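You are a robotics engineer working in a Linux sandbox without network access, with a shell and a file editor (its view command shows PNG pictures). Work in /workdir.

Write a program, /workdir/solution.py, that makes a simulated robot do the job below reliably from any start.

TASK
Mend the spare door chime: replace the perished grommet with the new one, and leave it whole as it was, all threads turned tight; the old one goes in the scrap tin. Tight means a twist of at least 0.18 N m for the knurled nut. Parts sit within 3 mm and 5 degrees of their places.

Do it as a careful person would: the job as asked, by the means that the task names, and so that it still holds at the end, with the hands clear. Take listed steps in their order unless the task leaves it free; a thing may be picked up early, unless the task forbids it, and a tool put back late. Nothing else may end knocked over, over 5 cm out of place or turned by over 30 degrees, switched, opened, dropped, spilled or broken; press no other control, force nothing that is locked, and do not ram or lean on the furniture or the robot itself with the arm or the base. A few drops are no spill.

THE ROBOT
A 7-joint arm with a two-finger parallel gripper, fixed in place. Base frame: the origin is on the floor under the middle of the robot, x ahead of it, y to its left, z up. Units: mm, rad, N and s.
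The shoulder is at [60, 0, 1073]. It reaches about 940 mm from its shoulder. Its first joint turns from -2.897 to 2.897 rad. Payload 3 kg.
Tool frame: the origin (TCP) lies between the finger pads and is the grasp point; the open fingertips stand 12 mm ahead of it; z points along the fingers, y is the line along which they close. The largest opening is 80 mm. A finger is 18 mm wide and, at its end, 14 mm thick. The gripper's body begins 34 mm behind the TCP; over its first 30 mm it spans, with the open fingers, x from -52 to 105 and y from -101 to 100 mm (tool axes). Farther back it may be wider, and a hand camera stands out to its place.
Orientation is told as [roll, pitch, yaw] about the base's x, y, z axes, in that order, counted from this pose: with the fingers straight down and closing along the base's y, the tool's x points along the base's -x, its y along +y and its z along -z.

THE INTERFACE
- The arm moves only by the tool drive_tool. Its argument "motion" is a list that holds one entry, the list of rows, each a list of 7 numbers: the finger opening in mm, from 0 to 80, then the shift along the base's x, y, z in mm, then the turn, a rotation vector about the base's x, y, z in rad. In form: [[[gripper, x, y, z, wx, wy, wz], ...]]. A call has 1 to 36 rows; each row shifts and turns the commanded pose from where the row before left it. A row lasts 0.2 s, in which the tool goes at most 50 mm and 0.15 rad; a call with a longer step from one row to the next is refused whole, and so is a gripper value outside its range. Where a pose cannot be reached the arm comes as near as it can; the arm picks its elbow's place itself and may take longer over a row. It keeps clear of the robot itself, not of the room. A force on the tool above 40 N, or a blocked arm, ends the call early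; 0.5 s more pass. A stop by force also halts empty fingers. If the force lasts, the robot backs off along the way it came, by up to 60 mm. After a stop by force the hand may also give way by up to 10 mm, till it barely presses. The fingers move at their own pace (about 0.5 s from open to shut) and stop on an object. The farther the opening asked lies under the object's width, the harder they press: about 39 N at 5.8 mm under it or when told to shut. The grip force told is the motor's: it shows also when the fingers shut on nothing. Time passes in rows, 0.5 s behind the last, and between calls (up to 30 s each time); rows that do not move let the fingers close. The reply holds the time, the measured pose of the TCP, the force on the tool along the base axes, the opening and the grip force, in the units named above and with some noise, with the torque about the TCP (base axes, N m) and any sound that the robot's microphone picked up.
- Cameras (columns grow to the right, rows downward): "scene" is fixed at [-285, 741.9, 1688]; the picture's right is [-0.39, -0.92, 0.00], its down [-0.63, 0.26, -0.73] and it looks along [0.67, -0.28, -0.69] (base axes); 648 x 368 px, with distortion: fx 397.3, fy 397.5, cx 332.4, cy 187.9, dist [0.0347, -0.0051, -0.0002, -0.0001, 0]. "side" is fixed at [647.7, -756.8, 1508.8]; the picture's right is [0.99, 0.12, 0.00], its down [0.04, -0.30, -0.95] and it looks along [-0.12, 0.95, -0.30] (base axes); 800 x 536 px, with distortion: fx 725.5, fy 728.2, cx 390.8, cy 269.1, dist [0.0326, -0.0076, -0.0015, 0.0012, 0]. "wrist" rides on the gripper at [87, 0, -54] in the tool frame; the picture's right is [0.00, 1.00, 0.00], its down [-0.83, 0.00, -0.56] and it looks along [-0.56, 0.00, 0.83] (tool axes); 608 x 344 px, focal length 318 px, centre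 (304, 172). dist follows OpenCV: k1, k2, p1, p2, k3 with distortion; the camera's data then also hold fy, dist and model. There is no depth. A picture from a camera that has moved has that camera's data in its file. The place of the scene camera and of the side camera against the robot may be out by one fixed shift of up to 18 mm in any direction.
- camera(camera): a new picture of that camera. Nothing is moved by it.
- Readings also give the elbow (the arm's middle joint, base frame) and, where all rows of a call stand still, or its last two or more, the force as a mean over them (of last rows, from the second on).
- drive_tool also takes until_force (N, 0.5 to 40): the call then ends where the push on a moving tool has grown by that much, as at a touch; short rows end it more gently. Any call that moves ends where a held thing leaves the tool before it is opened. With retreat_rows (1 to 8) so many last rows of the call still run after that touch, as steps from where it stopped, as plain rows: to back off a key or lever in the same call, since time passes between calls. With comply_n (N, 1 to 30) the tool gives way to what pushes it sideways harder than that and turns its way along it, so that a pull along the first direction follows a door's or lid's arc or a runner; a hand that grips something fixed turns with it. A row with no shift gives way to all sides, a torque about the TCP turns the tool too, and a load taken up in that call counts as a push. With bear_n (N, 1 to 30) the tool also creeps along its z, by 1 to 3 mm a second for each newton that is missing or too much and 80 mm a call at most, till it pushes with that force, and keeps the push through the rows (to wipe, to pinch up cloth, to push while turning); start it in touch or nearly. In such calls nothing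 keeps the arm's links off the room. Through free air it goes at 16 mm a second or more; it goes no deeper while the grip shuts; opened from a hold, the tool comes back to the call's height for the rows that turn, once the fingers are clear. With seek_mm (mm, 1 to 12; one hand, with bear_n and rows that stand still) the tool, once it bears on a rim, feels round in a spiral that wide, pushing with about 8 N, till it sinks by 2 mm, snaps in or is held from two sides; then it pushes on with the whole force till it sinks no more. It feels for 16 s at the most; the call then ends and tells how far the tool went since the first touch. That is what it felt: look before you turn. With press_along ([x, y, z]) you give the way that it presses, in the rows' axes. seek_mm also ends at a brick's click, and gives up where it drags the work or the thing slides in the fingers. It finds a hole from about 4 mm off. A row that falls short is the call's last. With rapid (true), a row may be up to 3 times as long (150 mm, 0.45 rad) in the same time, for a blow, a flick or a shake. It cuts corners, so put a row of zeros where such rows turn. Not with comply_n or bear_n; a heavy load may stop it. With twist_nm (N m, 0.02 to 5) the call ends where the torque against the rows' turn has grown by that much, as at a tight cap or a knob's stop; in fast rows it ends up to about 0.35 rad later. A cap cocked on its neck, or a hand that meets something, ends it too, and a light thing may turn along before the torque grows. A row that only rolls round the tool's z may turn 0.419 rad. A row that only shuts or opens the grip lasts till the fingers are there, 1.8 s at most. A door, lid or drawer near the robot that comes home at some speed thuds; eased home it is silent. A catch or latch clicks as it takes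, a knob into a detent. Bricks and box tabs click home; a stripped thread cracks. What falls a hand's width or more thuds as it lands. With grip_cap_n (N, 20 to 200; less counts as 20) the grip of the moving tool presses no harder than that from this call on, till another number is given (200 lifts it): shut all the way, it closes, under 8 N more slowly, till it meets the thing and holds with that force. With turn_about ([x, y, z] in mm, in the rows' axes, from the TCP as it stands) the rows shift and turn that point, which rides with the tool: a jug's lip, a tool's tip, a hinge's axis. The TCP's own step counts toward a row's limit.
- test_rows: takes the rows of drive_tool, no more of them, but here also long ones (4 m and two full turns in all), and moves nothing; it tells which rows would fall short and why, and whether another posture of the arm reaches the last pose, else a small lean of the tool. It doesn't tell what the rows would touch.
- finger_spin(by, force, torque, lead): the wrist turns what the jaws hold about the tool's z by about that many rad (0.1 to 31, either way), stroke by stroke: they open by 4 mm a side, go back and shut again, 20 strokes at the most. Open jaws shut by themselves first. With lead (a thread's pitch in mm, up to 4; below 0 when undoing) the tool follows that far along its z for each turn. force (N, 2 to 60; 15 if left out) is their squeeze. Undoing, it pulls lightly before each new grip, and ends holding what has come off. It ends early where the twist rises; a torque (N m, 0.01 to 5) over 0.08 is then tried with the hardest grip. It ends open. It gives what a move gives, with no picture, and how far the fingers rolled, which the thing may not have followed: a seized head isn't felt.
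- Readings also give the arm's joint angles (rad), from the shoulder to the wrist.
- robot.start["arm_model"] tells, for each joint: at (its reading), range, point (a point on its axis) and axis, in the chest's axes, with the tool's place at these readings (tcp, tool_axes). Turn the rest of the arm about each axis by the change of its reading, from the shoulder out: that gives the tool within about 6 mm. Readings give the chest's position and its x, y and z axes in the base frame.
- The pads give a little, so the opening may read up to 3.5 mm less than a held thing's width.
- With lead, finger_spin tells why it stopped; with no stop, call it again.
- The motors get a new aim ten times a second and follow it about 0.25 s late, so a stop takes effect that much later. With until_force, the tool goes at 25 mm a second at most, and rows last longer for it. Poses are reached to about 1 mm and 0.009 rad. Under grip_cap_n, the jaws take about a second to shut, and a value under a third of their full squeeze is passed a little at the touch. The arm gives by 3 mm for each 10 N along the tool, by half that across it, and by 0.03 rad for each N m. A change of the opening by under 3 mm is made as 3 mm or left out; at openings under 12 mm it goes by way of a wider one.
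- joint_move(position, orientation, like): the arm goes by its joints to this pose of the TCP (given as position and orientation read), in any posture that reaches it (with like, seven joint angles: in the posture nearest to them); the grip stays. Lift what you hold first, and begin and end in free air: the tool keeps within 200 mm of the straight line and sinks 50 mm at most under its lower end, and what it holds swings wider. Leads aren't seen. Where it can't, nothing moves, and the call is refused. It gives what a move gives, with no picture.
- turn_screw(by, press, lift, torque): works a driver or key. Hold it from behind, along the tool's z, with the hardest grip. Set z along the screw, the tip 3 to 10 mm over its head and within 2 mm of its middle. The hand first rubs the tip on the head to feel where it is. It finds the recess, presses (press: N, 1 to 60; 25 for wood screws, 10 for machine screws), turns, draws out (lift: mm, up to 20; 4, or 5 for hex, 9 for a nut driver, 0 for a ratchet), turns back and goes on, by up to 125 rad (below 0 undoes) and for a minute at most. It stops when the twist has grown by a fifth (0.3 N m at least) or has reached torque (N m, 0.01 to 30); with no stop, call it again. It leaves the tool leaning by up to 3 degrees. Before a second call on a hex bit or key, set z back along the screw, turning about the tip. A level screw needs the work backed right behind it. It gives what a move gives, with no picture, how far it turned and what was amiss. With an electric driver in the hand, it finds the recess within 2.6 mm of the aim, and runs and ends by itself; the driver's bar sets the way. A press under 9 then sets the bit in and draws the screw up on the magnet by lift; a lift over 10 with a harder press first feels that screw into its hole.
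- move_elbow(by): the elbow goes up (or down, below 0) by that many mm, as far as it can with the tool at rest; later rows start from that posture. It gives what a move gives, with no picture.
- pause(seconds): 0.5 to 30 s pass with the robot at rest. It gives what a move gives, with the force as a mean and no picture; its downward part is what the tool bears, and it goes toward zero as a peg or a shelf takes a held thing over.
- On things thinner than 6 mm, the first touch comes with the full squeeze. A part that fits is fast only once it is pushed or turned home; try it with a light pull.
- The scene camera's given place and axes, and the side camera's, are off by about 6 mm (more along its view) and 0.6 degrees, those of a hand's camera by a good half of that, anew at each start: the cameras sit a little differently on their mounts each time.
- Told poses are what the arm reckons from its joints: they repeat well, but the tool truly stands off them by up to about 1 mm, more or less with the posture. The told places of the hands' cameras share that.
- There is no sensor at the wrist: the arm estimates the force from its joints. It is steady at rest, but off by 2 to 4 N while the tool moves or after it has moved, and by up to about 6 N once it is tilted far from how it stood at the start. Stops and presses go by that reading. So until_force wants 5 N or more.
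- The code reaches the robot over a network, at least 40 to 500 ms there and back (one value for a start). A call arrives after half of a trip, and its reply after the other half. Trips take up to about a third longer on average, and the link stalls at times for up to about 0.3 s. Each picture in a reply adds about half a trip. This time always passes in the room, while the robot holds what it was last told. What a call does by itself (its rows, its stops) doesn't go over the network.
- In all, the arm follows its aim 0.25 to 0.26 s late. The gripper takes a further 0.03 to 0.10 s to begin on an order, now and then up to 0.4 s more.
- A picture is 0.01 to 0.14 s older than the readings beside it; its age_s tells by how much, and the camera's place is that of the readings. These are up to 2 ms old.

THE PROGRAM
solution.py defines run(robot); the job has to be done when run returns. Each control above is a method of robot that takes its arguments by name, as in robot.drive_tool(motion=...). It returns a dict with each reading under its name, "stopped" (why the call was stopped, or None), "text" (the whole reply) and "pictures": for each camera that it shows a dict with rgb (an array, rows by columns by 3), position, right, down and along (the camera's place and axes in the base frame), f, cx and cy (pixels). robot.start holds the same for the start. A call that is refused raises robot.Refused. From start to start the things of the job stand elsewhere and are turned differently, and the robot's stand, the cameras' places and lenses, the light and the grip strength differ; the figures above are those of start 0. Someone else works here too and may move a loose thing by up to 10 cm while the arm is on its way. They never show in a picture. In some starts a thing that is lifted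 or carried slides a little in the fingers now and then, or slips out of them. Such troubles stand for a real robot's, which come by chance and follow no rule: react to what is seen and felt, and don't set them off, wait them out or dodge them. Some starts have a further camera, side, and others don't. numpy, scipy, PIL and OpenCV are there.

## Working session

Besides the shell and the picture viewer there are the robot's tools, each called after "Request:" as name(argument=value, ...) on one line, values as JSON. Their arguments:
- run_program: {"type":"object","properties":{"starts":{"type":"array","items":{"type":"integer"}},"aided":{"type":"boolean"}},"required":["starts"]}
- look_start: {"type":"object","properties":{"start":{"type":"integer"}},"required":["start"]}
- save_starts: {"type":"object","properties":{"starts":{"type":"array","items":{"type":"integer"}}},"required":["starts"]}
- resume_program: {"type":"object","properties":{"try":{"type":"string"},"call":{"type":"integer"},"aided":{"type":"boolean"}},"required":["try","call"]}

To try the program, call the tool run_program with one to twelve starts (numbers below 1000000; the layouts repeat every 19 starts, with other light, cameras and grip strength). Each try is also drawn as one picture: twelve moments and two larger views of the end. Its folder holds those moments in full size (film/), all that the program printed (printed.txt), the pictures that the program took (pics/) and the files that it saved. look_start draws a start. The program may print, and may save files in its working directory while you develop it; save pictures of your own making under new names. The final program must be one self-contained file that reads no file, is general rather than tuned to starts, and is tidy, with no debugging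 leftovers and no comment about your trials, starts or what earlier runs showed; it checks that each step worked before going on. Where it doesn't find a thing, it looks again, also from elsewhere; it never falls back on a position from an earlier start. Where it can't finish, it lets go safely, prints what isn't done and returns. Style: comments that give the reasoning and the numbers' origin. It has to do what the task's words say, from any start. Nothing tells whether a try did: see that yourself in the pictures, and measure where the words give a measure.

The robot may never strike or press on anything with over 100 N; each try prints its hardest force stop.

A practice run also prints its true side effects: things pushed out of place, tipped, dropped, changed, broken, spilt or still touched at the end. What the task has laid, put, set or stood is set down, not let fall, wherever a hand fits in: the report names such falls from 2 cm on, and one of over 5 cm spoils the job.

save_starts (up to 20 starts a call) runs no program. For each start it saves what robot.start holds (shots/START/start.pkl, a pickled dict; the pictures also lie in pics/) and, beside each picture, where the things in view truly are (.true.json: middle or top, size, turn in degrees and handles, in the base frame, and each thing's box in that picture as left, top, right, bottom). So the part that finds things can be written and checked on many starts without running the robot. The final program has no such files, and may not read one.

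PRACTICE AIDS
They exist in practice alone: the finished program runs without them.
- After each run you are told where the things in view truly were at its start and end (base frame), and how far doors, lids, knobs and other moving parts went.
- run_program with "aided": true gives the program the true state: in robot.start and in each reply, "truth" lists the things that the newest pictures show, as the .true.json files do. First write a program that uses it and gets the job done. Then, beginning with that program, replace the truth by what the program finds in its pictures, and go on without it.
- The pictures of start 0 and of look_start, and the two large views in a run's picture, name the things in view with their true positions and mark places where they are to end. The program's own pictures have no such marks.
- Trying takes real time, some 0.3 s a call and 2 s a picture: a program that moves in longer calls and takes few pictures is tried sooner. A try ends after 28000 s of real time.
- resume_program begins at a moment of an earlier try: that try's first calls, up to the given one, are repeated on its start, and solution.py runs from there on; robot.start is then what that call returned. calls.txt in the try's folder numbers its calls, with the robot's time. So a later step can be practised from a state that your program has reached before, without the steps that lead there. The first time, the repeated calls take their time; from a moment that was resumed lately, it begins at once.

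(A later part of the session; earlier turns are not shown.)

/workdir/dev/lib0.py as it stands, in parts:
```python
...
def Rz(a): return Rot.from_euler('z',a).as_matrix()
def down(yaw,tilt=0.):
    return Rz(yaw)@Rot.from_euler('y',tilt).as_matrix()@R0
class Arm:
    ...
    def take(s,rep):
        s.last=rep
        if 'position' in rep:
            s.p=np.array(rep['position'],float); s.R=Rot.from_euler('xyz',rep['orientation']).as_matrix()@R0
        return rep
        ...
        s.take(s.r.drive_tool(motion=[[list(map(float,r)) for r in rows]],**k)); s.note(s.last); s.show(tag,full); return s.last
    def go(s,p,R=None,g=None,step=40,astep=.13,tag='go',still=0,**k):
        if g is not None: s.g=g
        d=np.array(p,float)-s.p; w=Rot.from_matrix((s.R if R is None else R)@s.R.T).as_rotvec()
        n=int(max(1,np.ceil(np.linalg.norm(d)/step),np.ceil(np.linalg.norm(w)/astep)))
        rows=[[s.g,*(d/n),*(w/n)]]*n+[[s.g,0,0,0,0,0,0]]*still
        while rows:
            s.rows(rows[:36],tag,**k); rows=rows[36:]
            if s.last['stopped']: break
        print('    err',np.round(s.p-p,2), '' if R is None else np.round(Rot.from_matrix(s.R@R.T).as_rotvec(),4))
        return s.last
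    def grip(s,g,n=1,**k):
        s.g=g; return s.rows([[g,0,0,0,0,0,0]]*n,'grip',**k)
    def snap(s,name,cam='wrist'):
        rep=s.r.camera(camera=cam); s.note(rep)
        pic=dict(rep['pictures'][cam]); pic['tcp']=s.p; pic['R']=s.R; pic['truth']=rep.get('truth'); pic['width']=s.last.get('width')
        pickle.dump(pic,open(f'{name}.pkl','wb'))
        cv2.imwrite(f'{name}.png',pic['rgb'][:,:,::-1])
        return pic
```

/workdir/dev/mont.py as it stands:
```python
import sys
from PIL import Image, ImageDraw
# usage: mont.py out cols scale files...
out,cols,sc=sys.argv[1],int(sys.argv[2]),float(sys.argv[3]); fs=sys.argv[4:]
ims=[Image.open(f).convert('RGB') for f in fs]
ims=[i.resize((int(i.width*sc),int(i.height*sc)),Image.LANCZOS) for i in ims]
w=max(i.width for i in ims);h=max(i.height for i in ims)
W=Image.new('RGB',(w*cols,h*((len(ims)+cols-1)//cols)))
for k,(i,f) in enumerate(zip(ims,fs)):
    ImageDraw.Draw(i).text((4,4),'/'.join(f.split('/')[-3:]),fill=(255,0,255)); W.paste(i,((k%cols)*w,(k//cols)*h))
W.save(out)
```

View /tmp/a.png

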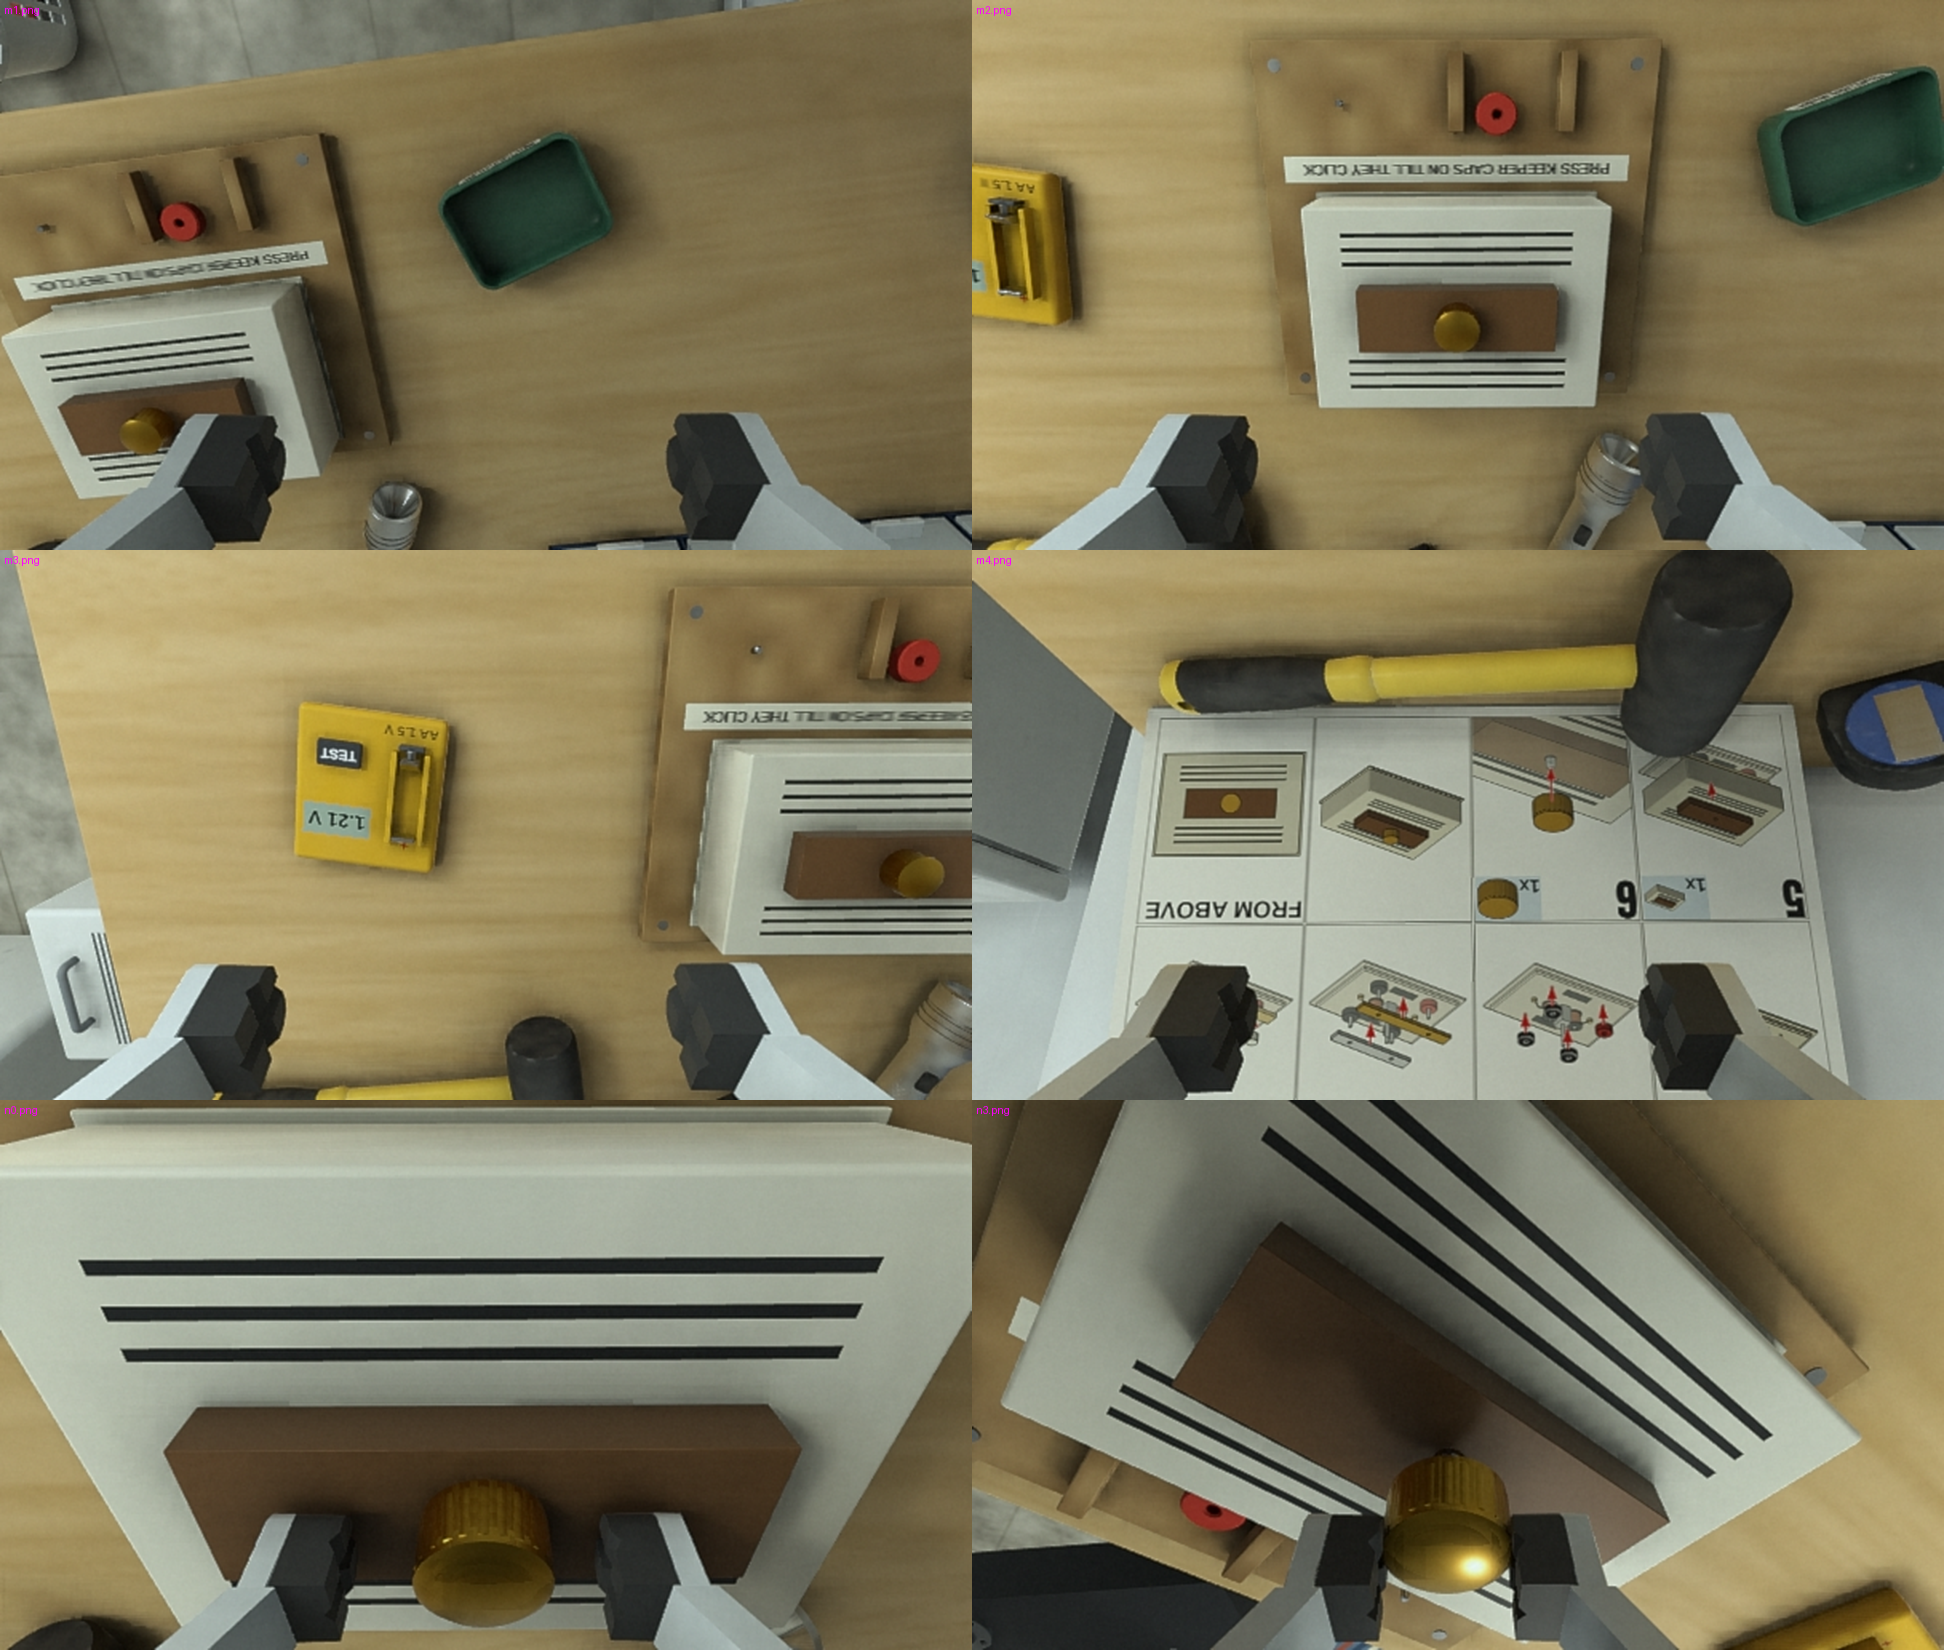

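```bash
cd /workdir/runs/003_start0; grep -v "^ *err" printed.txt | head -5; cat > ../../dev/ortho.py <<'EOF'
import numpy as np, cv2, pickle
def proj(pic,P):
    d=P-np.array(pic['position']); z=d@np.array(pic['along']); x=d@np.array(pic['right'])/z; y=d@np.array(pic['down'])/z
    if 'dist' in pic:
        k1,k2,p1,p2,k3=pic['dist']; r=x*x+y*y; s=1+k1*r+k2*r*r+k3*r**3
        x,y=x*s+2*p1*x*y+p2*(r+2*x*x),y*s+p1*(r+2*y*y)+2*p2*x*y
    return np.stack([pic['cx']+pic['f']*x,pic['cy']+pic.get('fy',pic['f'])*y],-1),z
def ortho(pic,C,a,z,u0,u1,v0,v1,s,grid=0,off=0.0):
    U,V=np.meshgrid(np.arange(u0,u1,1/s),np.arange(v1,v0,-1/s))
    P=np.stack([C[0]+U*np.cos(a)-V*np.sin(a),C[1]+U*np.sin(a)+V*np.cos(a),U*0+z],-1)
    q,d=proj(pic,P); q=(q+off).astype(np.float32); q[d<0]=-10
    im=cv2.remap(pic['rgb'],q[...,0],q[...,1],cv2.INTER_CUBIC)
    if grid: im=gridd(im,u0,u1,v0,v1,s,grid)
    return im
def gridd(im,u0,u1,v0,v1,s,grid):
    o=im.copy()
    for x in np.arange(np.ceil(u0/grid)*grid,u1,grid):
        cv2.line(o,(int(round((x-u0)*s)),0),(int(round((x-u0)*s)),im.shape[0]),(0,255,255),1); cv2.putText(im,'%d'%x,(int((x-u0)*s)+2,12),0,0.4,(255,0,255),1);cv2.putText(o,'%d'%x,(int((x-u0)*s)+2,12),0,0.4,(255,0,255),1)
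    for y in np.arange(np.ceil(v0/grid)*grid,v1,grid):
        cv2.line(o,(0,int(round((v1-y)*s))),(im.shape[1],int(round((v1-y)*s))),(0,255,255),1); cv2.putText(im,'%d'%y,(2,int((v1-y)*s)-2),0,0.4,(255,0,255),1);cv2.putText(o,'%d'%y,(2,int((v1-y)*s)-2),0,0.4,(255,0,255),1)
    return cv2.addWeighted(im,.7,o,.3,0)
def ld(f): return pickle.load(open(f,'rb'))
EOF
cd /workdir/dev; python3 -c "
from ortho import *
a=np.radians(-45);C=(441,582)
ims=[ortho(ld(f'../runs/003_start0/m{i}.pkl'),C,a,900,-700,600,-280,400,1.4) for i in (1,2,3)]
W=ims[1].copy()
W[:,:int(600*1.4)]=ims[0][:,:int(600*1.4)]; W[:,int(850*1.4):]=ims[2][:,int(850*1.4):]
W=gridd(W,-700,600,-280,400,1.4,50)
s=ortho(ld('../shots/2/start.pkl')['pictures']['scene'],(476,405),a,900,-700,600,-280,400,1.4,50)
cv2.imwrite('/tmp/a.png',np.vstack([W,s])[:,:,::-1])
"
cat > e3.py <<'EOF'
def run(robot):
    A=Arm(robot); A.g=0
    C=np.array([441,582,0.]); a=np.radians(-45)
    u=np.array([np.cos(a),np.sin(a),0]); v=np.array([-np.sin(a),np.cos(a),0]); Z=np.array([0,0,1.])
    yaw=a+np.pi/2
    A.go(A.p+Z*30,g=21)
    A.go(C+Z*1040,down(yaw)); A.snap('a1'); print(A.truth['knurled nut'])
    A.go(C+u*170+v*40+Z*1040,down(yaw))
    A.go(C+u*170+v*40+Z*935,down(yaw))
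    A.go(C+u*170+v*40+Z*912,down(yaw),until_force=6,step=5)
    A.grip(45)
    A.go(A.p+Z*140); A.snap('a2')
    A.go(C+Z*1040,down(a),g=70);A.snap('a3')
    A.go(C+Z*1000,down(a),g=70);A.snap('a4')
    A.go(C+Z*976,down(a),until_force=6,step=5)
    A.go(C+Z*950,down(a),until_force=6,step=5)
    A.go(A.p+Z*2.5)
    A.grip(0,3); A.snap('a5')
    A.go(A.p+Z*20,step=4,still=3);A.snap('a6'); print(A.truth['chime cover'])
    A.go(A.p+Z*70,step=10,still=3);A.snap('a7'); print(A.truth['chime cover']); A.snap('s1','side')
    A.go(C-u*260+v*60+Z*1060,down(a),step=25);A.snap('a8')
    A.go(C-u*260+v*60+Z*975,down(a),step=25)
    A.go(C-u*260+v*60+Z*940,down(a),until_force=6,step=5)
    A.grip(70);A.snap('a9')
    A.go(A.p+Z*100,g=80)
    A.go(C-v*20+Z*1100,down(yaw,0.45));A.snap('b1')
    A.go(C-v*20+Z*1030,down(yaw,0.0));A.snap('b2')
    A.go(C+u*30+Z*1030,down(a,0.0));A.snap('b3')
    A.go(C-u*30+Z*1030,down(a+np.pi/2+1.5,0.0));A.snap('b4')
    A.go(C-v*60+Z*1000,down(yaw,-0.4));A.snap('b5')
    print(json.dumps(A.truth))
EOF
cat lib0.py e3.py > ../solution.py
```

```text
go t 3.0 p [198.8, 671.9, 1179.5] o [-0.015, 0.251, 0.658] F [0.1, 1.1, -0.8] T [-0.05, -0.03, -0.22] w 80.0 ff 0.1 stop None []
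go t 5.5 p [404.8, 545.9, 1179.8] o [-0.002, 0.304, 0.785] F [-0.4, 1.1, -1.5] T [-0.28, -0.18, -0.18] w 80.0 ff 0.1 stop None []
go t 7.8 p [583.0, 370.4, 1180.6] o [0.003, 0.302, 0.789] F [0.5, 1.6, -1.3] T [-0.31, -0.05, -0.18] w 80.0 ff 0.0 stop None []
go t 10.3 p [737.4, 425.8, 1099.4] o [0.003, -0.6, 0.784] F [-1.4, 0.6, -1.8] T [0.02, -0.18, 0.02] w 80.0 ff 0.1 stop None []
go t 13.1 p [441.1, 582.4, 1100.3] o [-0.009, -0.001, 0.786] F [0.6, 0.0, -1.9] T [0.03, 0.01, -0.08] w 80.0 ff 0.0 stop None []
```

View /tmp/a.png

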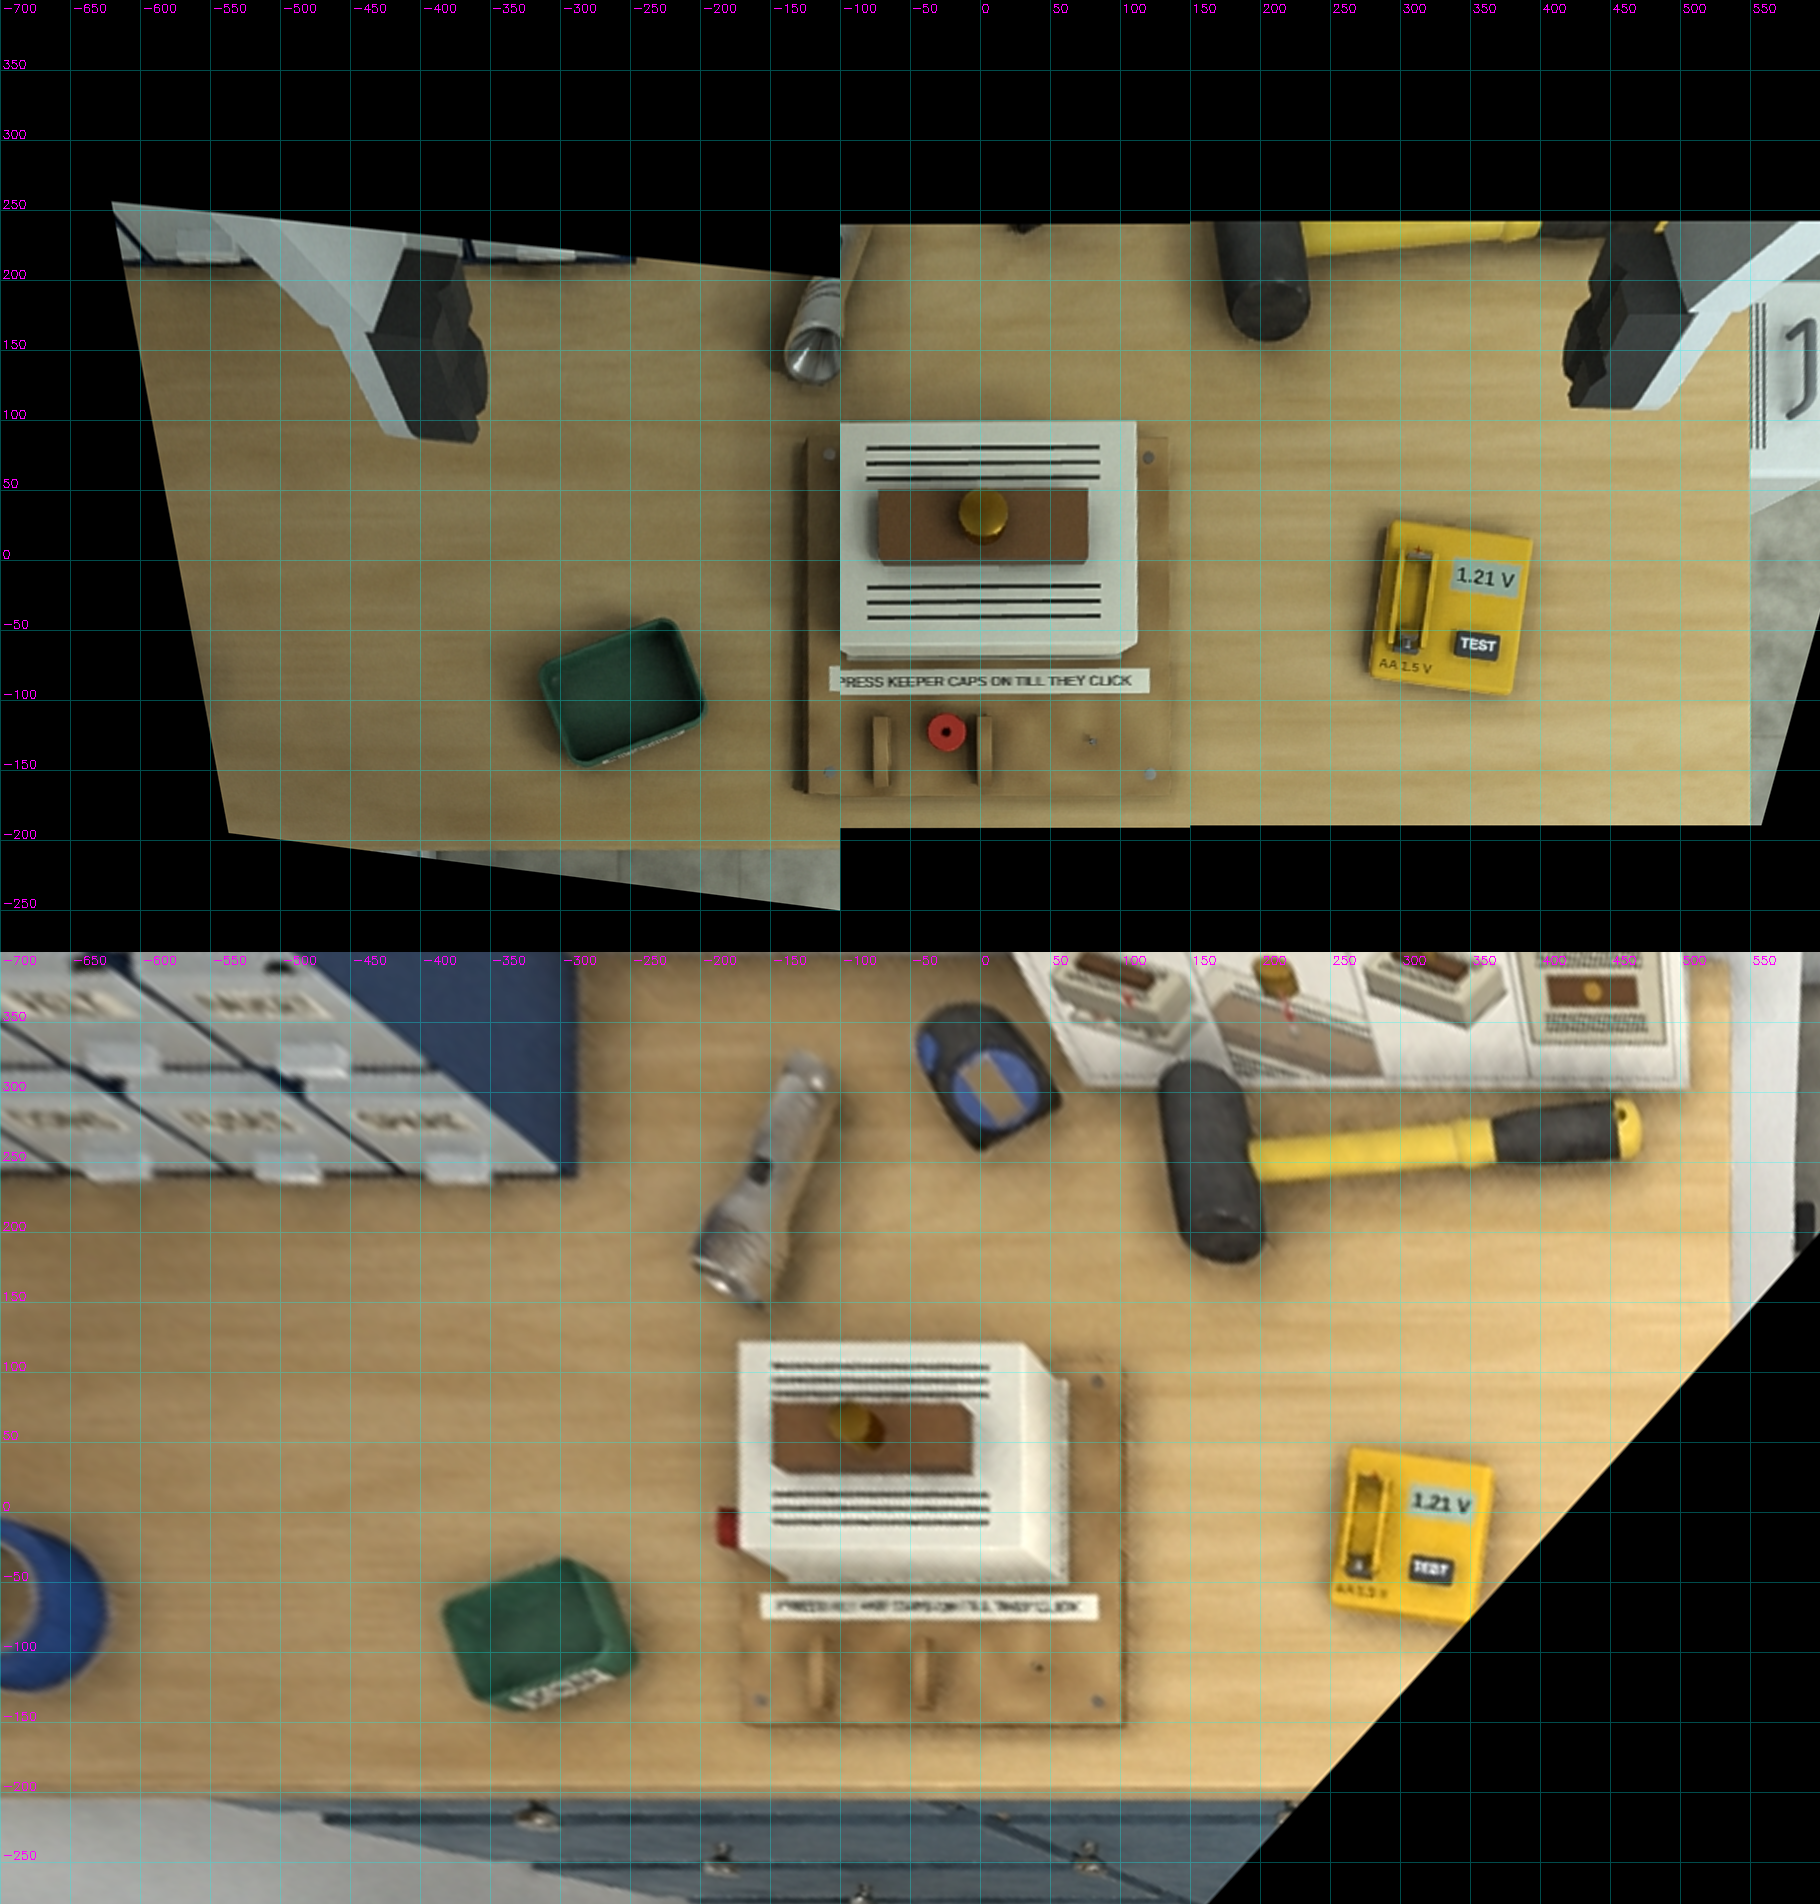

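```bash
cd /workdir/dev; cat > e3.py <<'EOF'
def run(robot):
    A=Arm(robot); A.g=0
    C=np.array([441,582,0.]); a=np.radians(-45)
    u=np.array([np.cos(a),np.sin(a),0]); v=np.array([-np.sin(a),np.cos(a),0]); Z=np.array([0,0,1.])
    yaw=a+np.pi/2
    A.go(A.p+Z*30,g=21)
    A.go(C+Z*1040,down(yaw)); A.snap('a1'); print(A.truth['knurled nut'])
    A.go(C+u*110-v*185+Z*1040,down(yaw))
    A.go(C+u*110-v*185+Z*935,down(yaw))
    A.go(C+u*110-v*185+Z*912,down(yaw),until_force=6,step=5)
    A.grip(45)
    A.go(A.p+Z*140); A.snap('a2')
    A.go(C+Z*1040,down(a),g=70);A.snap('a3')
    A.go(C+Z*1000,down(a),g=70);A.snap('a4')
    A.go(C+Z*950,down(a),until_force=6,step=5)
    A.go(A.p+Z*2.5)
    A.grip(0,3); A.snap('a5')
    A.go(A.p+Z*20,step=4,still=3);A.snap('a6'); print(A.truth['chime cover'])
    A.go(A.p+Z*70,step=10,still=3);A.snap('a7'); print(A.truth['chime cover']); A.snap('s1','side')
    A.go(C+u*205+v*30+Z*1060,down(yaw),step=25);A.snap('a8')
    A.go(C+u*205+v*30+Z*975,down(yaw),step=25)
    A.go(C+u*205+v*30+Z*940,down(yaw),until_force=6,step=5)
    A.grip(70);A.snap('a9')
    A.go(A.p+Z*100,g=80)
    A.go(C-v*30+Z*1050,down(yaw,0.45));A.snap('b1')
    A.go(C-v*20+Z*1010,down(yaw,0.0));A.snap('b2')
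    A.go(C+u*30+Z*1030,down(a,0.0));A.snap('b3')
    A.go(C-u*30+Z*1030,down(a+np.pi/2+1.5,0.0));A.snap('b4')
    A.go(C-v*60+Z*1000,down(yaw,-0.4));A.snap('b5')
    print(json.dumps(A.truth))
EOF
cat lib0.py e3.py > ../solution.py
```

```text
(no output)
```

Request:
resume_program(try="003_start0", call=17, aided=true)

```text
start 0: the program ran to its end; ended at 230 s after 41 calls; force stops 0; side effects: none; picture: runs/004_start0/film.png
truly, at the start (base frame, mm): new grommet middle [338.0, 516.0, 917.0], turned 113.0 degrees; chime cover middle [441.0, 582.0, 945.0], turned -45.0 degrees; knurled nut middle [441.0, 582.0, 984.0], turned -45.0 degrees; chime scrap top [189.0, 696.0, 904.0], turned -24.0 degrees; scrap tin middle [189.0, 696.0, 914.0], turned -24.0 degrees
truly, at the end (base frame, mm): new grommet middle [338.0, 516.0, 917.0], turned 113.0 degrees; chime cover middle [441.0, 582.0, 945.0], turned -45.0 degrees; knurled nut middle [441.0, 582.0, 989.0], turned 29.0 degrees; chime scrap top [189.0, 696.0, 904.0], turned -24.0 degrees; scrap tin middle [189.0, 696.0, 914.0], turned -24.0 degrees; torch middle [515.0, 798.0, 922.0], turned -155.0 degrees; battery tester spring contact middle [612.0, 331.0, 925.0], slid to -0.0 (shut 0.0, open 6.0); tape measure middle [663.0, 734.0, 933.0], turned 165.0 degrees; workbench right drawer middle [585.0, 455.0, 731.0], slid to 0.0 (shut 0.0, open 370.0); battery tester middle [649.0, 324.0, 915.0], turned -53.0 degrees; battery tester button middle [641.0, 293.0, 920.0], slid to -0.0 (shut 0.0, open 2.0); rubber mallet middle [833.0, 508.0, 929.0], turned 143.0 degrees
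truly, parts that move: anchors drawer of the organizer slides from 0 (shut) to 110 (open) mm: 0 at the start, 0 to 0 on the way, 0 at the end; faucet drawer of the organizer slides from 0 (shut) to 110 (open) mm: 0 at the start, 0 to 0 on the way, 0 at the end; washers drawer of the organizer slides from 0 (shut) to 110 (open) mm: -0 at the start, -0 to -0 on the way, -0 at the end; battery tester spring contact slides from 0 (shut) to 6 (open) mm: -0 at the start, -0 to -0 on the way, -0 at the end; battery tester button slides from 0 (shut) to 2 (open) mm: -0 at the start, -0 to -0 on the way, -0 at the end; workbench right drawer slides from 0 (shut) to 370 (open) mm: 0 at the start, 0 to 0 on the way, 0 at the end; spare drawer of the organizer slides from 0 (shut) to 110 (open) mm: 0 at the start, 0 to 0 on the way, 0 at the end
{"name": "torch", "centre": [515.0, 798.0, 922.0], "size": [167.0, 44.0, 44.0], "yaw": -155.0, "tilt": 0, "foot_top_z": [900.0, 944.0], "handles": [[536.0, 808.0, 918.0]]}, "tape measure": {"name": "tape measure", "centre": [663.0, 734.0, 933.0], "size": [72.0, 32.0, 67.0], "yaw": 165.0, "tilt": 1, "foot_top_z": [900.0, 967.0]}, "scrap tin": {"name": "scrap tin", "centre": [189.0, 696.0, 914.0], "size": [100.0, 75.0, 28.0], "yaw": -24.0, "tilt": 0, "foot_top_z": [900.0, 928.0]}, "battery tester spring contact": {"name": "battery tester spring contact", "centre": [612.0, 331.0, 925.0], "moves": "slides", "axis": [-0.8, -0.6, 0.0], "now": -0.0, "shut_open": [0.0, 6.0]}, "rubber mallet": {"name": "rubber mallet", "centre": [833.0, 508.0, 929.0], "size": [319.0, 101.0, 58.0], "yaw": 143.0, "tilt": 0, "foot_top_z": [900.0, 958.0], "handles": [[913.0, 448.0, 915.0]]}, "workbench right drawer": {"name": "workbench right drawer", "centre": [585.0,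 455.0, 731.0], "handles": [[438.0, 308.0, 758.0]], "moves": "slides", "axis": [-0.71, -0.71, 0.0], "now": 0.0, "shut_open": [0.0, 370.0]}, "battery tester": {"name": "battery tester", "centre": [649.0, 324.0, 915.0], "size": [100.0, 110.0, 30.0], "yaw": -53.0, "tilt": 0, "foot_top_z": [900.0, 930.0]}, "battery tester button": {"name": "battery tester button", "centre": [641.0, 293.0, 920.0], "handles": [[641.0, 293.0, 923.0]], "moves": "slides", "axis": [0.0, 0.0, -1.0], "now": -0.0, "shut_open": [0.0, 2.0]}, "faucet drawer of the organizer": {"name": "faucet drawer of the organizer", "centre": [422.0, 1000.0, 1014.0], "handles": [[366.0, 945.0, 1010.0]], "moves": "slides", "axis": [-0.71, -0.71, 0.0], "now": 0.0, "shut_open": [0.0, 110.0]}, "faucet washer": {"name": "faucet washer", "centre": [422.0, 1001.0, 1001.0], "size": [19.0, 19.0, 6.0], "yaw": 144.0, "tilt": 0, "foot_top_z": [998.0, 1004.0]}, "wall anchor": {"name": "wall anchor", "centre": [424.0, 999.0, 1089.0], "size": [11.0, 35.0, 12.0], "yaw": 144.0, "tilt": 18, "foot_top_z": [1081.0, 1096.0]}, "spare drawer of the organizer": {"name": "spare drawer of the organizer", "centre": [422.0, 1000.0, 927.0], "handles": [[366.0, 945.0, 923.0]], "moves": "slides", "axis": [-0.71, -0.71, 0.0], "now": 0.0, "shut_open": [0.0, 110.0]}, "anchors drawer of the organizer": {"name": "anchors drawer of the organizer", "centre": [422.0, 1000.0, 1099.0], "handles": [[366.0, 945.0, 1095.0]], "moves": "slides", "axis": [-0.71, -0.71, 0.0], "now": 0.0, "shut_open": [0.0, 110.0]}}
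```

```bash
cd /workdir/runs/004_start0; cut -c1-250 printed.txt | head -70; python3 ../../dev/mont.py /tmp/a.png 3 1 a[1-9].png
```

```text
go t 193.1 p [439.9, 582.1, 1038.6] o [0.011, 0.003, -1.66] F [0.0, 1.3, -2.7] T [-0.2, -0.01, -0.14] w 25.3 ff 23.2 stop None []
    err [ 0.6 -0.3 -0.1] 
go t 195.1 p [440.6, 582.5, 1039.5] o [0.009, -0.005, -1.075] F [0.5, -0.1, -2.0] T [0.0, 0.03, -0.09] w 25.3 ff 23.0 stop None []
    err [-0.4  0.5 -0.5] [ 0.0095 -0.0072 -1.8604]
{'name': 'knurled nut', 'centre': [441.0, 582.0, 1024.0], 'size': [26.0, 26.0, 17.0], 'yaw': 28.0, 'tilt': 1, 'foot_top_z': [1015.0, 1033.0]}
go t 196.2 p [439.9, 582.9, 1039.3] o [0.009, -0.004, -1.075] F [0.7, -0.2, -2.2] T [0.0, 0.0, -0.05] w 25.3 ff 23.3 stop None []
    err [ 51.93 209.5   -0.7 ] [ 0.0097 -0.0061 -1.8604]
go t 197.1 p [439.9, 582.9, 1039.3] o [0.009, -0.004, -1.075] F [0.8, -0.2, -2.2] T [-0.01, 0.01, -0.06] w 25.3 ff 23.0 stop None []
    err [ 51.93 209.5  104.3 ] [ 0.0097 -0.0061 -1.8604]
go t 198.0 p [438.7, 582.5, 1038.5] o [0.011, -0.002, -1.066] F [0.8, 0.0, -1.6] T [-0.02, 0.02, 0.07] w 25.3 ff 22.7 stop None []
go t 198.9 p [439.3, 582.1, 1039.1] o [0.011, -0.002, -1.07] F [0.3, 0.2, -1.4] T [-0.05, -0.07, -0.09] w 25.3 ff 23.8 stop None []
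    err [ 51.33 208.7  127.1 ] [ 0.0123 -0.0041 -1.8554]
grip t 200.2 p [439.3, 582.1, 1039.1] o [0.011, -0.002, -1.07] F [0.3, 0.2, -0.8] T [-0.06, -0.08, -0.09] w 45.1 ff 0.0 stop None []
go t 201.1 p [438.6, 581.4, 1049.1] o [0.011, -0.002, -1.07] F [0.2, 0.5, -1.0] T [-0.03, 0.06, -0.07] w 45.1 ff 0.0 stop None []
    err [  -0.7   -0.7 -130. ] 
go t 202.3 p [438.8, 581.3, 1049.0] o [0.011, -0.002, -1.07] F [0.3, 0.5, -1.2] T [-0.03, 0.06, -0.08] w 70.1 ff 0.0 stop None []
    err [-2.2 -0.7  9. ] [ 0.005  -0.01   -0.2846]
go t 203.4 p [438.8, 581.3, 1049.0] o [0.011, -0.002, -1.07] F [0.3, 0.5, -1.2] T [-0.02, 0.05, -0.08] w 70.1 ff 0.2 stop None []
    err [-2.2 -0.7 49. ] [ 0.005  -0.01   -0.2846]
go t 204.6 p [439.8, 580.9, 1047.6] o [0.011, -0.002, -1.07] F [0.0, 1.3, -0.7] T [-0.25, -0.11, -0.1] w 70.1 ff 0.0 stop None []
    err [-1.2 -1.1 97.6] [ 0.005  -0.01   -0.2846]
go t 205.5 p [439.8, 580.6, 1049.8] o [0.011, 0.0, -1.07] F [-0.1, 0.4, -1.8] T [-0.22, 0.05, -0.05] w 70.1 ff 0.1 stop None []
    err [ 0.  -0.3 -0.3] 
grip t 207.2 p [439.7, 580.7, 1049.7] o [0.011, 0.0, -1.07] F [-0.2, 0.4, -1.6] T [-0.23, 0.02, -0.03] w 0.0 ff 28.8 stop None []
go t 208.7 p [440.9, 579.3, 1056.7] o [0.011, -0.002, -1.079] F [0.3, 1.0, -1.4] T [-0.27, 0.02, -0.06] w 0.0 ff 28.3 stop None []
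    err [  1.2  -1.4 -13. ] 
{'name': 'chime cover', 'centre': [441.0, 582.0, 945.0], 'size': [184.0, 134.0, 60.0], 'yaw': -45.0, 'tilt': 0, 'foot_top_z': [915.0, 975.0]}
go t 210.1 p [442.6, 578.5, 1065.3] o [0.005, 0.005, -1.087] F [-0.3, 0.8, -3.3] T [-0.2, -0.09, -0.2] w 0.0 ff 28.2 stop None []
    err [  1.7  -0.8 -61.4] 
{'name': 'chime cover', 'centre': [441.0, 582.0, 945.0], 'size': [184.0, 134.0, 60.0], 'yaw': -45.0, 'tilt': 0, 'foot_top_z': [915.0, 975.0]}
go t 211.5 p [442.6, 578.5, 1065.3] o [0.005, 0.005, -1.087] F [-0.3, 0.8, -3.3] T [-0.18, -0.09, -0.21] w 0.0 ff 28.1 stop None []
    err [-164.57  120.24    5.3 ] [ 0.0066  0.0049 -1.8724]
go t 212.7 p [442.6, 578.5, 1065.3] o [0.005, 0.005, -1.087] F [-0.3, 0.9, -3.3] T [-0.18, -0.07, -0.19] w 0.0 ff 28.6 stop None []
    err [-164.57  120.24   90.3 ] [ 0.0066  0.0049 -1.8724]
go t 213.6 p [442.6, 578.5, 1065.3] o [0.005, 0.005, -1.087] F [-0.2, 0.8, -3.4] T [-0.18, -0.09, -0.2] w 0.0 ff 28.4 stop None []
go t 214.5 p [442.6, 578.5, 1065.3] o [0.005, 0.005, -1.087] F [-0.2, 0.8, -3.3] T [-0.18, -0.09, -0.2] w 0.0 ff 28.5 stop None []
    err [-164.57  120.24  125.3 ] [ 0.0066  0.0049 -1.8724]
grip t 215.8 p [442.6, 578.5, 1065.3] o [0.005, 0.005, -1.087] F [-0.3, 0.8, -3.3] T [-0.19, -0.08, -0.19] w 69.4 ff 0.1 stop None []
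go t 216.9 p [442.4, 577.7, 1072.5] o [0.005, 0.005, -1.087] F [0.2, 0.8, -3.2] T [-0.1, 0.03, -0.07] w 79.7 ff 0.0 stop None []
    err [ -0.2  -0.8 -92.8] 
go t 217.8 p [442.5, 577.7, 1072.5] o [0.005, 0.005, -1.087] F [0.2, 0.8, -3.3] T [-0.11, 0.03, -0.08] w 79.7 ff 0.0 stop None []
    err [22.71 16.91 22.5 ] [-0.0719 -0.5113 -1.8384]
go t 219.0 p [442.5, 577.7, 1072.5] o [0.004, 0.005, -1.087] F [0.2, 0.8, -3.2] T [-0.11, 0.02, -0.06] w 79.7 ff 0.0 stop None []
    err [15.64  9.84 62.5 ] [ 0.0055  0.005  -1.8724]
go t 220.1 p [442.5, 577.7, 1072.5] o [0.004, 0.005, -1.087] F [0.2, 0.7, -3.2] T [-0.1, 0.03, -0.06] w 79.7 ff 0.0 stop None []
    err [-19.71  16.91  42.5 ] [ 6.400e-03 -3.000e-04 -3.016e-01]
go t 225.7 p [419.8, 603.3, 1031.1] o [0.002, -0.004, 2.28] F [-0.1, -0.3, -0.9] T [-0.05, -0.01, -0.03] w 79.7 ff 0.1 stop None []
    err [0.01 0.09 1.1 ] [ 0.0017  0.0041 -0.0054]
go t 229.2 p [398.0, 539.4, 1000.1] o [0.0, -0.394, 0.788] F [-1.2, 0.7, -1.2] T [-0.06, -0.01, -0.03] w 79.7 ff 0.0 stop None []
    err [-0.57 -0.17  0.1 ] [-0.0042  0.0042  0.0026]
{"new grommet": {"name": "new grommet", "centre": [338.0, 516.0, 917.0], "size": [26.0, 26.0, 11.0], "yaw": 113.0, "tilt": 0, "foot_top_z": [912.0, 923.0]}, "chime cover": {"name": "chime cover", "centre": [441.0, 582.0, 945.0], "size": [184.0, 134.0
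```

View /tmp/a.png

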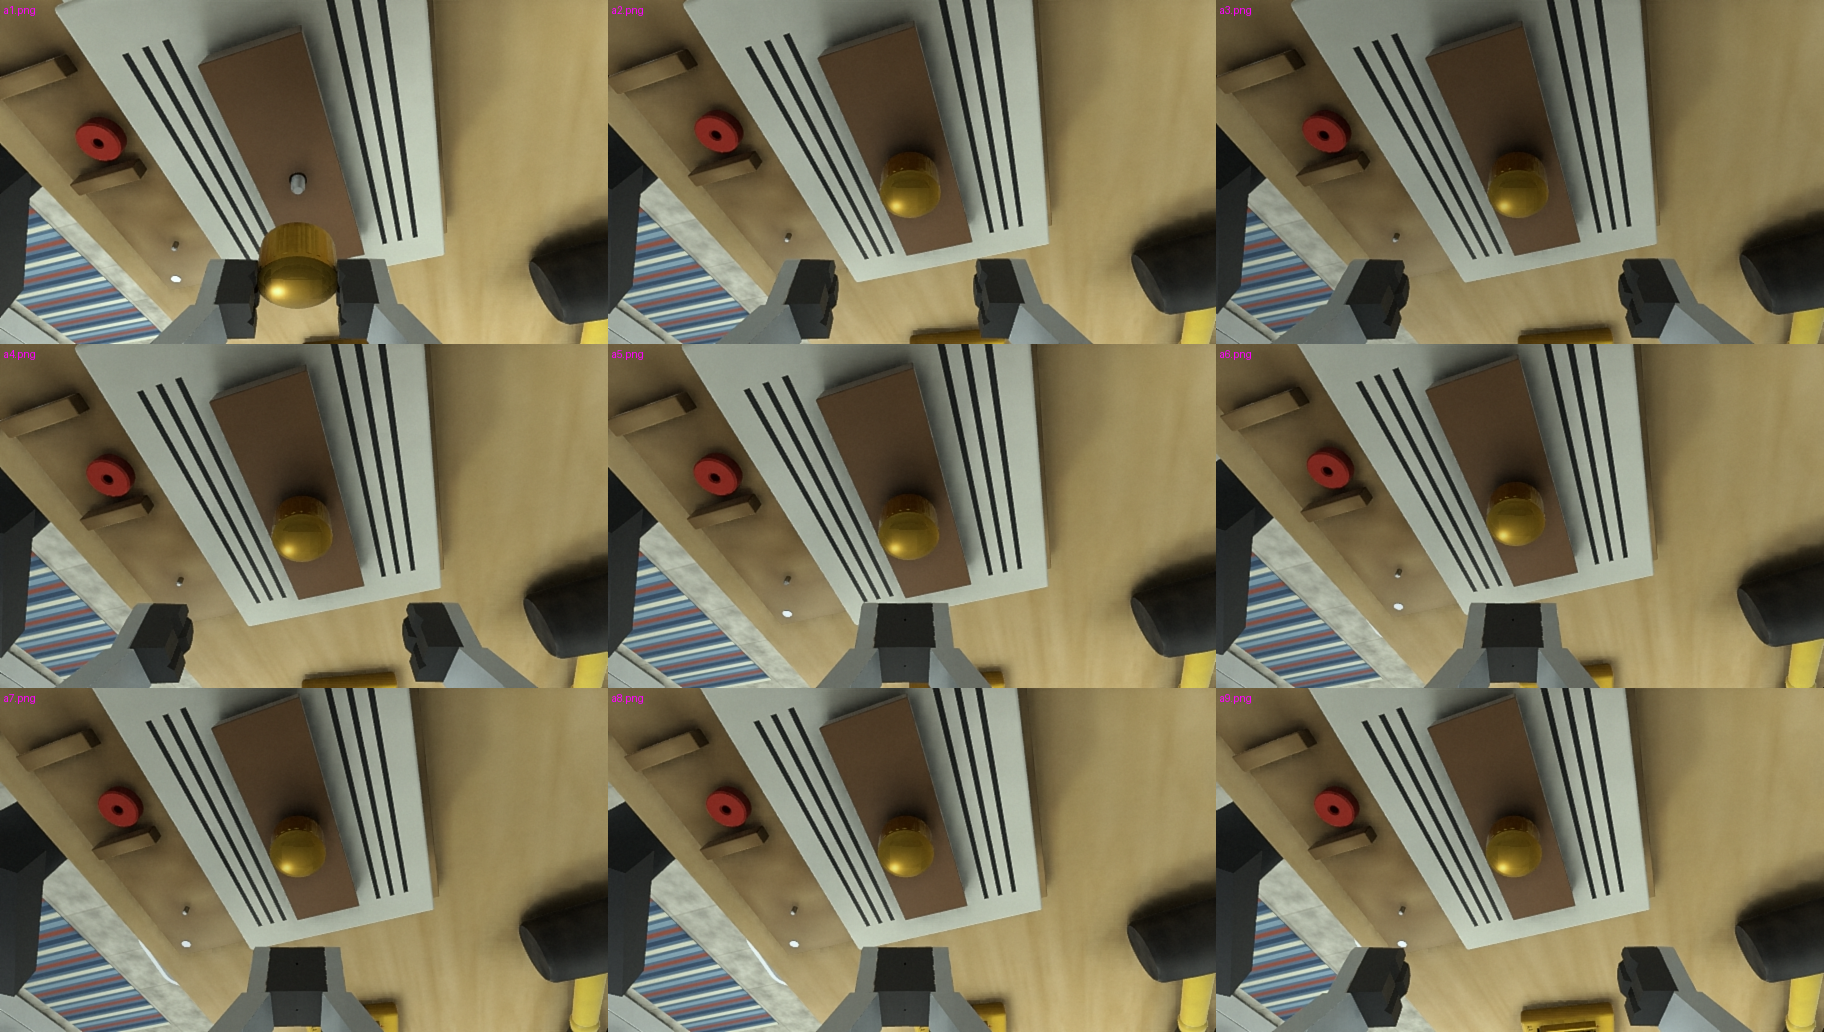

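```bash
cd /workdir/dev; python3 - <<'EOF'
s=open('lib0.py').read()
old=s[s.index("    def go(s"):s.index("    def grip(s")]
new='''    def yaw(s):
        y=np.arctan2(-s.R[0,1],s.R[1,1]); g=np.arctan2(s.p[1],s.p[0]-60)-s.last['joint angles'][6]
        return y+2*np.pi*np.round((g-y)/2/np.pi)
    def go(s,p,yaw=None,tilt=0.,g=None,step=40,astep=.13,tag='go',still=0,**k):
        if g is not None: s.g=g
        d=np.array(p,float)-s.p
        if yaw is None: dy=0; w=np.zeros(3); R=None
        else:
            R=down(yaw,tilt); dy=yaw-s.yaw(); w=Rot.from_matrix(Rz(-dy)@R@s.R.T).as_rotvec()
        n=int(max(1,np.ceil(np.linalg.norm(d)/step),np.ceil(np.hypot(np.linalg.norm(w),dy)/astep)))
        Rs=[Rot.from_euler('z',dy*i/n)*Rot.from_rotvec(w*i/n) for i in range(n+1)]
        rows=[[s.g,*(d/n),*(Rs[i+1]*Rs[i].inv()).as_rotvec()] for i in range(n)]+[[s.g,0,0,0,0,0,0]]*still
        while rows:
            s.rows(rows[:36],tag,**k); rows=rows[36:]
            if s.last['stopped']: break
        print('    err',np.round(s.p-p,2), '' if R is None else np.round(Rot.from_matrix(s.R@R.T).as_rotvec(),4))
        if not s.last['stopped'] and np.linalg.norm(s.p-p)>10: print(s.last['text']); raise SystemExit
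        return s.last
'''
open('lib0.py','w').write(s.replace(old,new))
import re
s=open('e3.py').read()
s=re.sub(r'down\(([^()]*)\)',r'\1',s).replace("print(json.dumps(A.truth))","for k,t in A.truth.items():\n        if np.hypot(*(np.array(t.get('centre',[0,0]))[:2]-C[:2]))<220: print(t)")
open('e3.py','w').write(s)
EOF
cat lib0.py e3.py > ../solution.py
```

```text
(no output)
```

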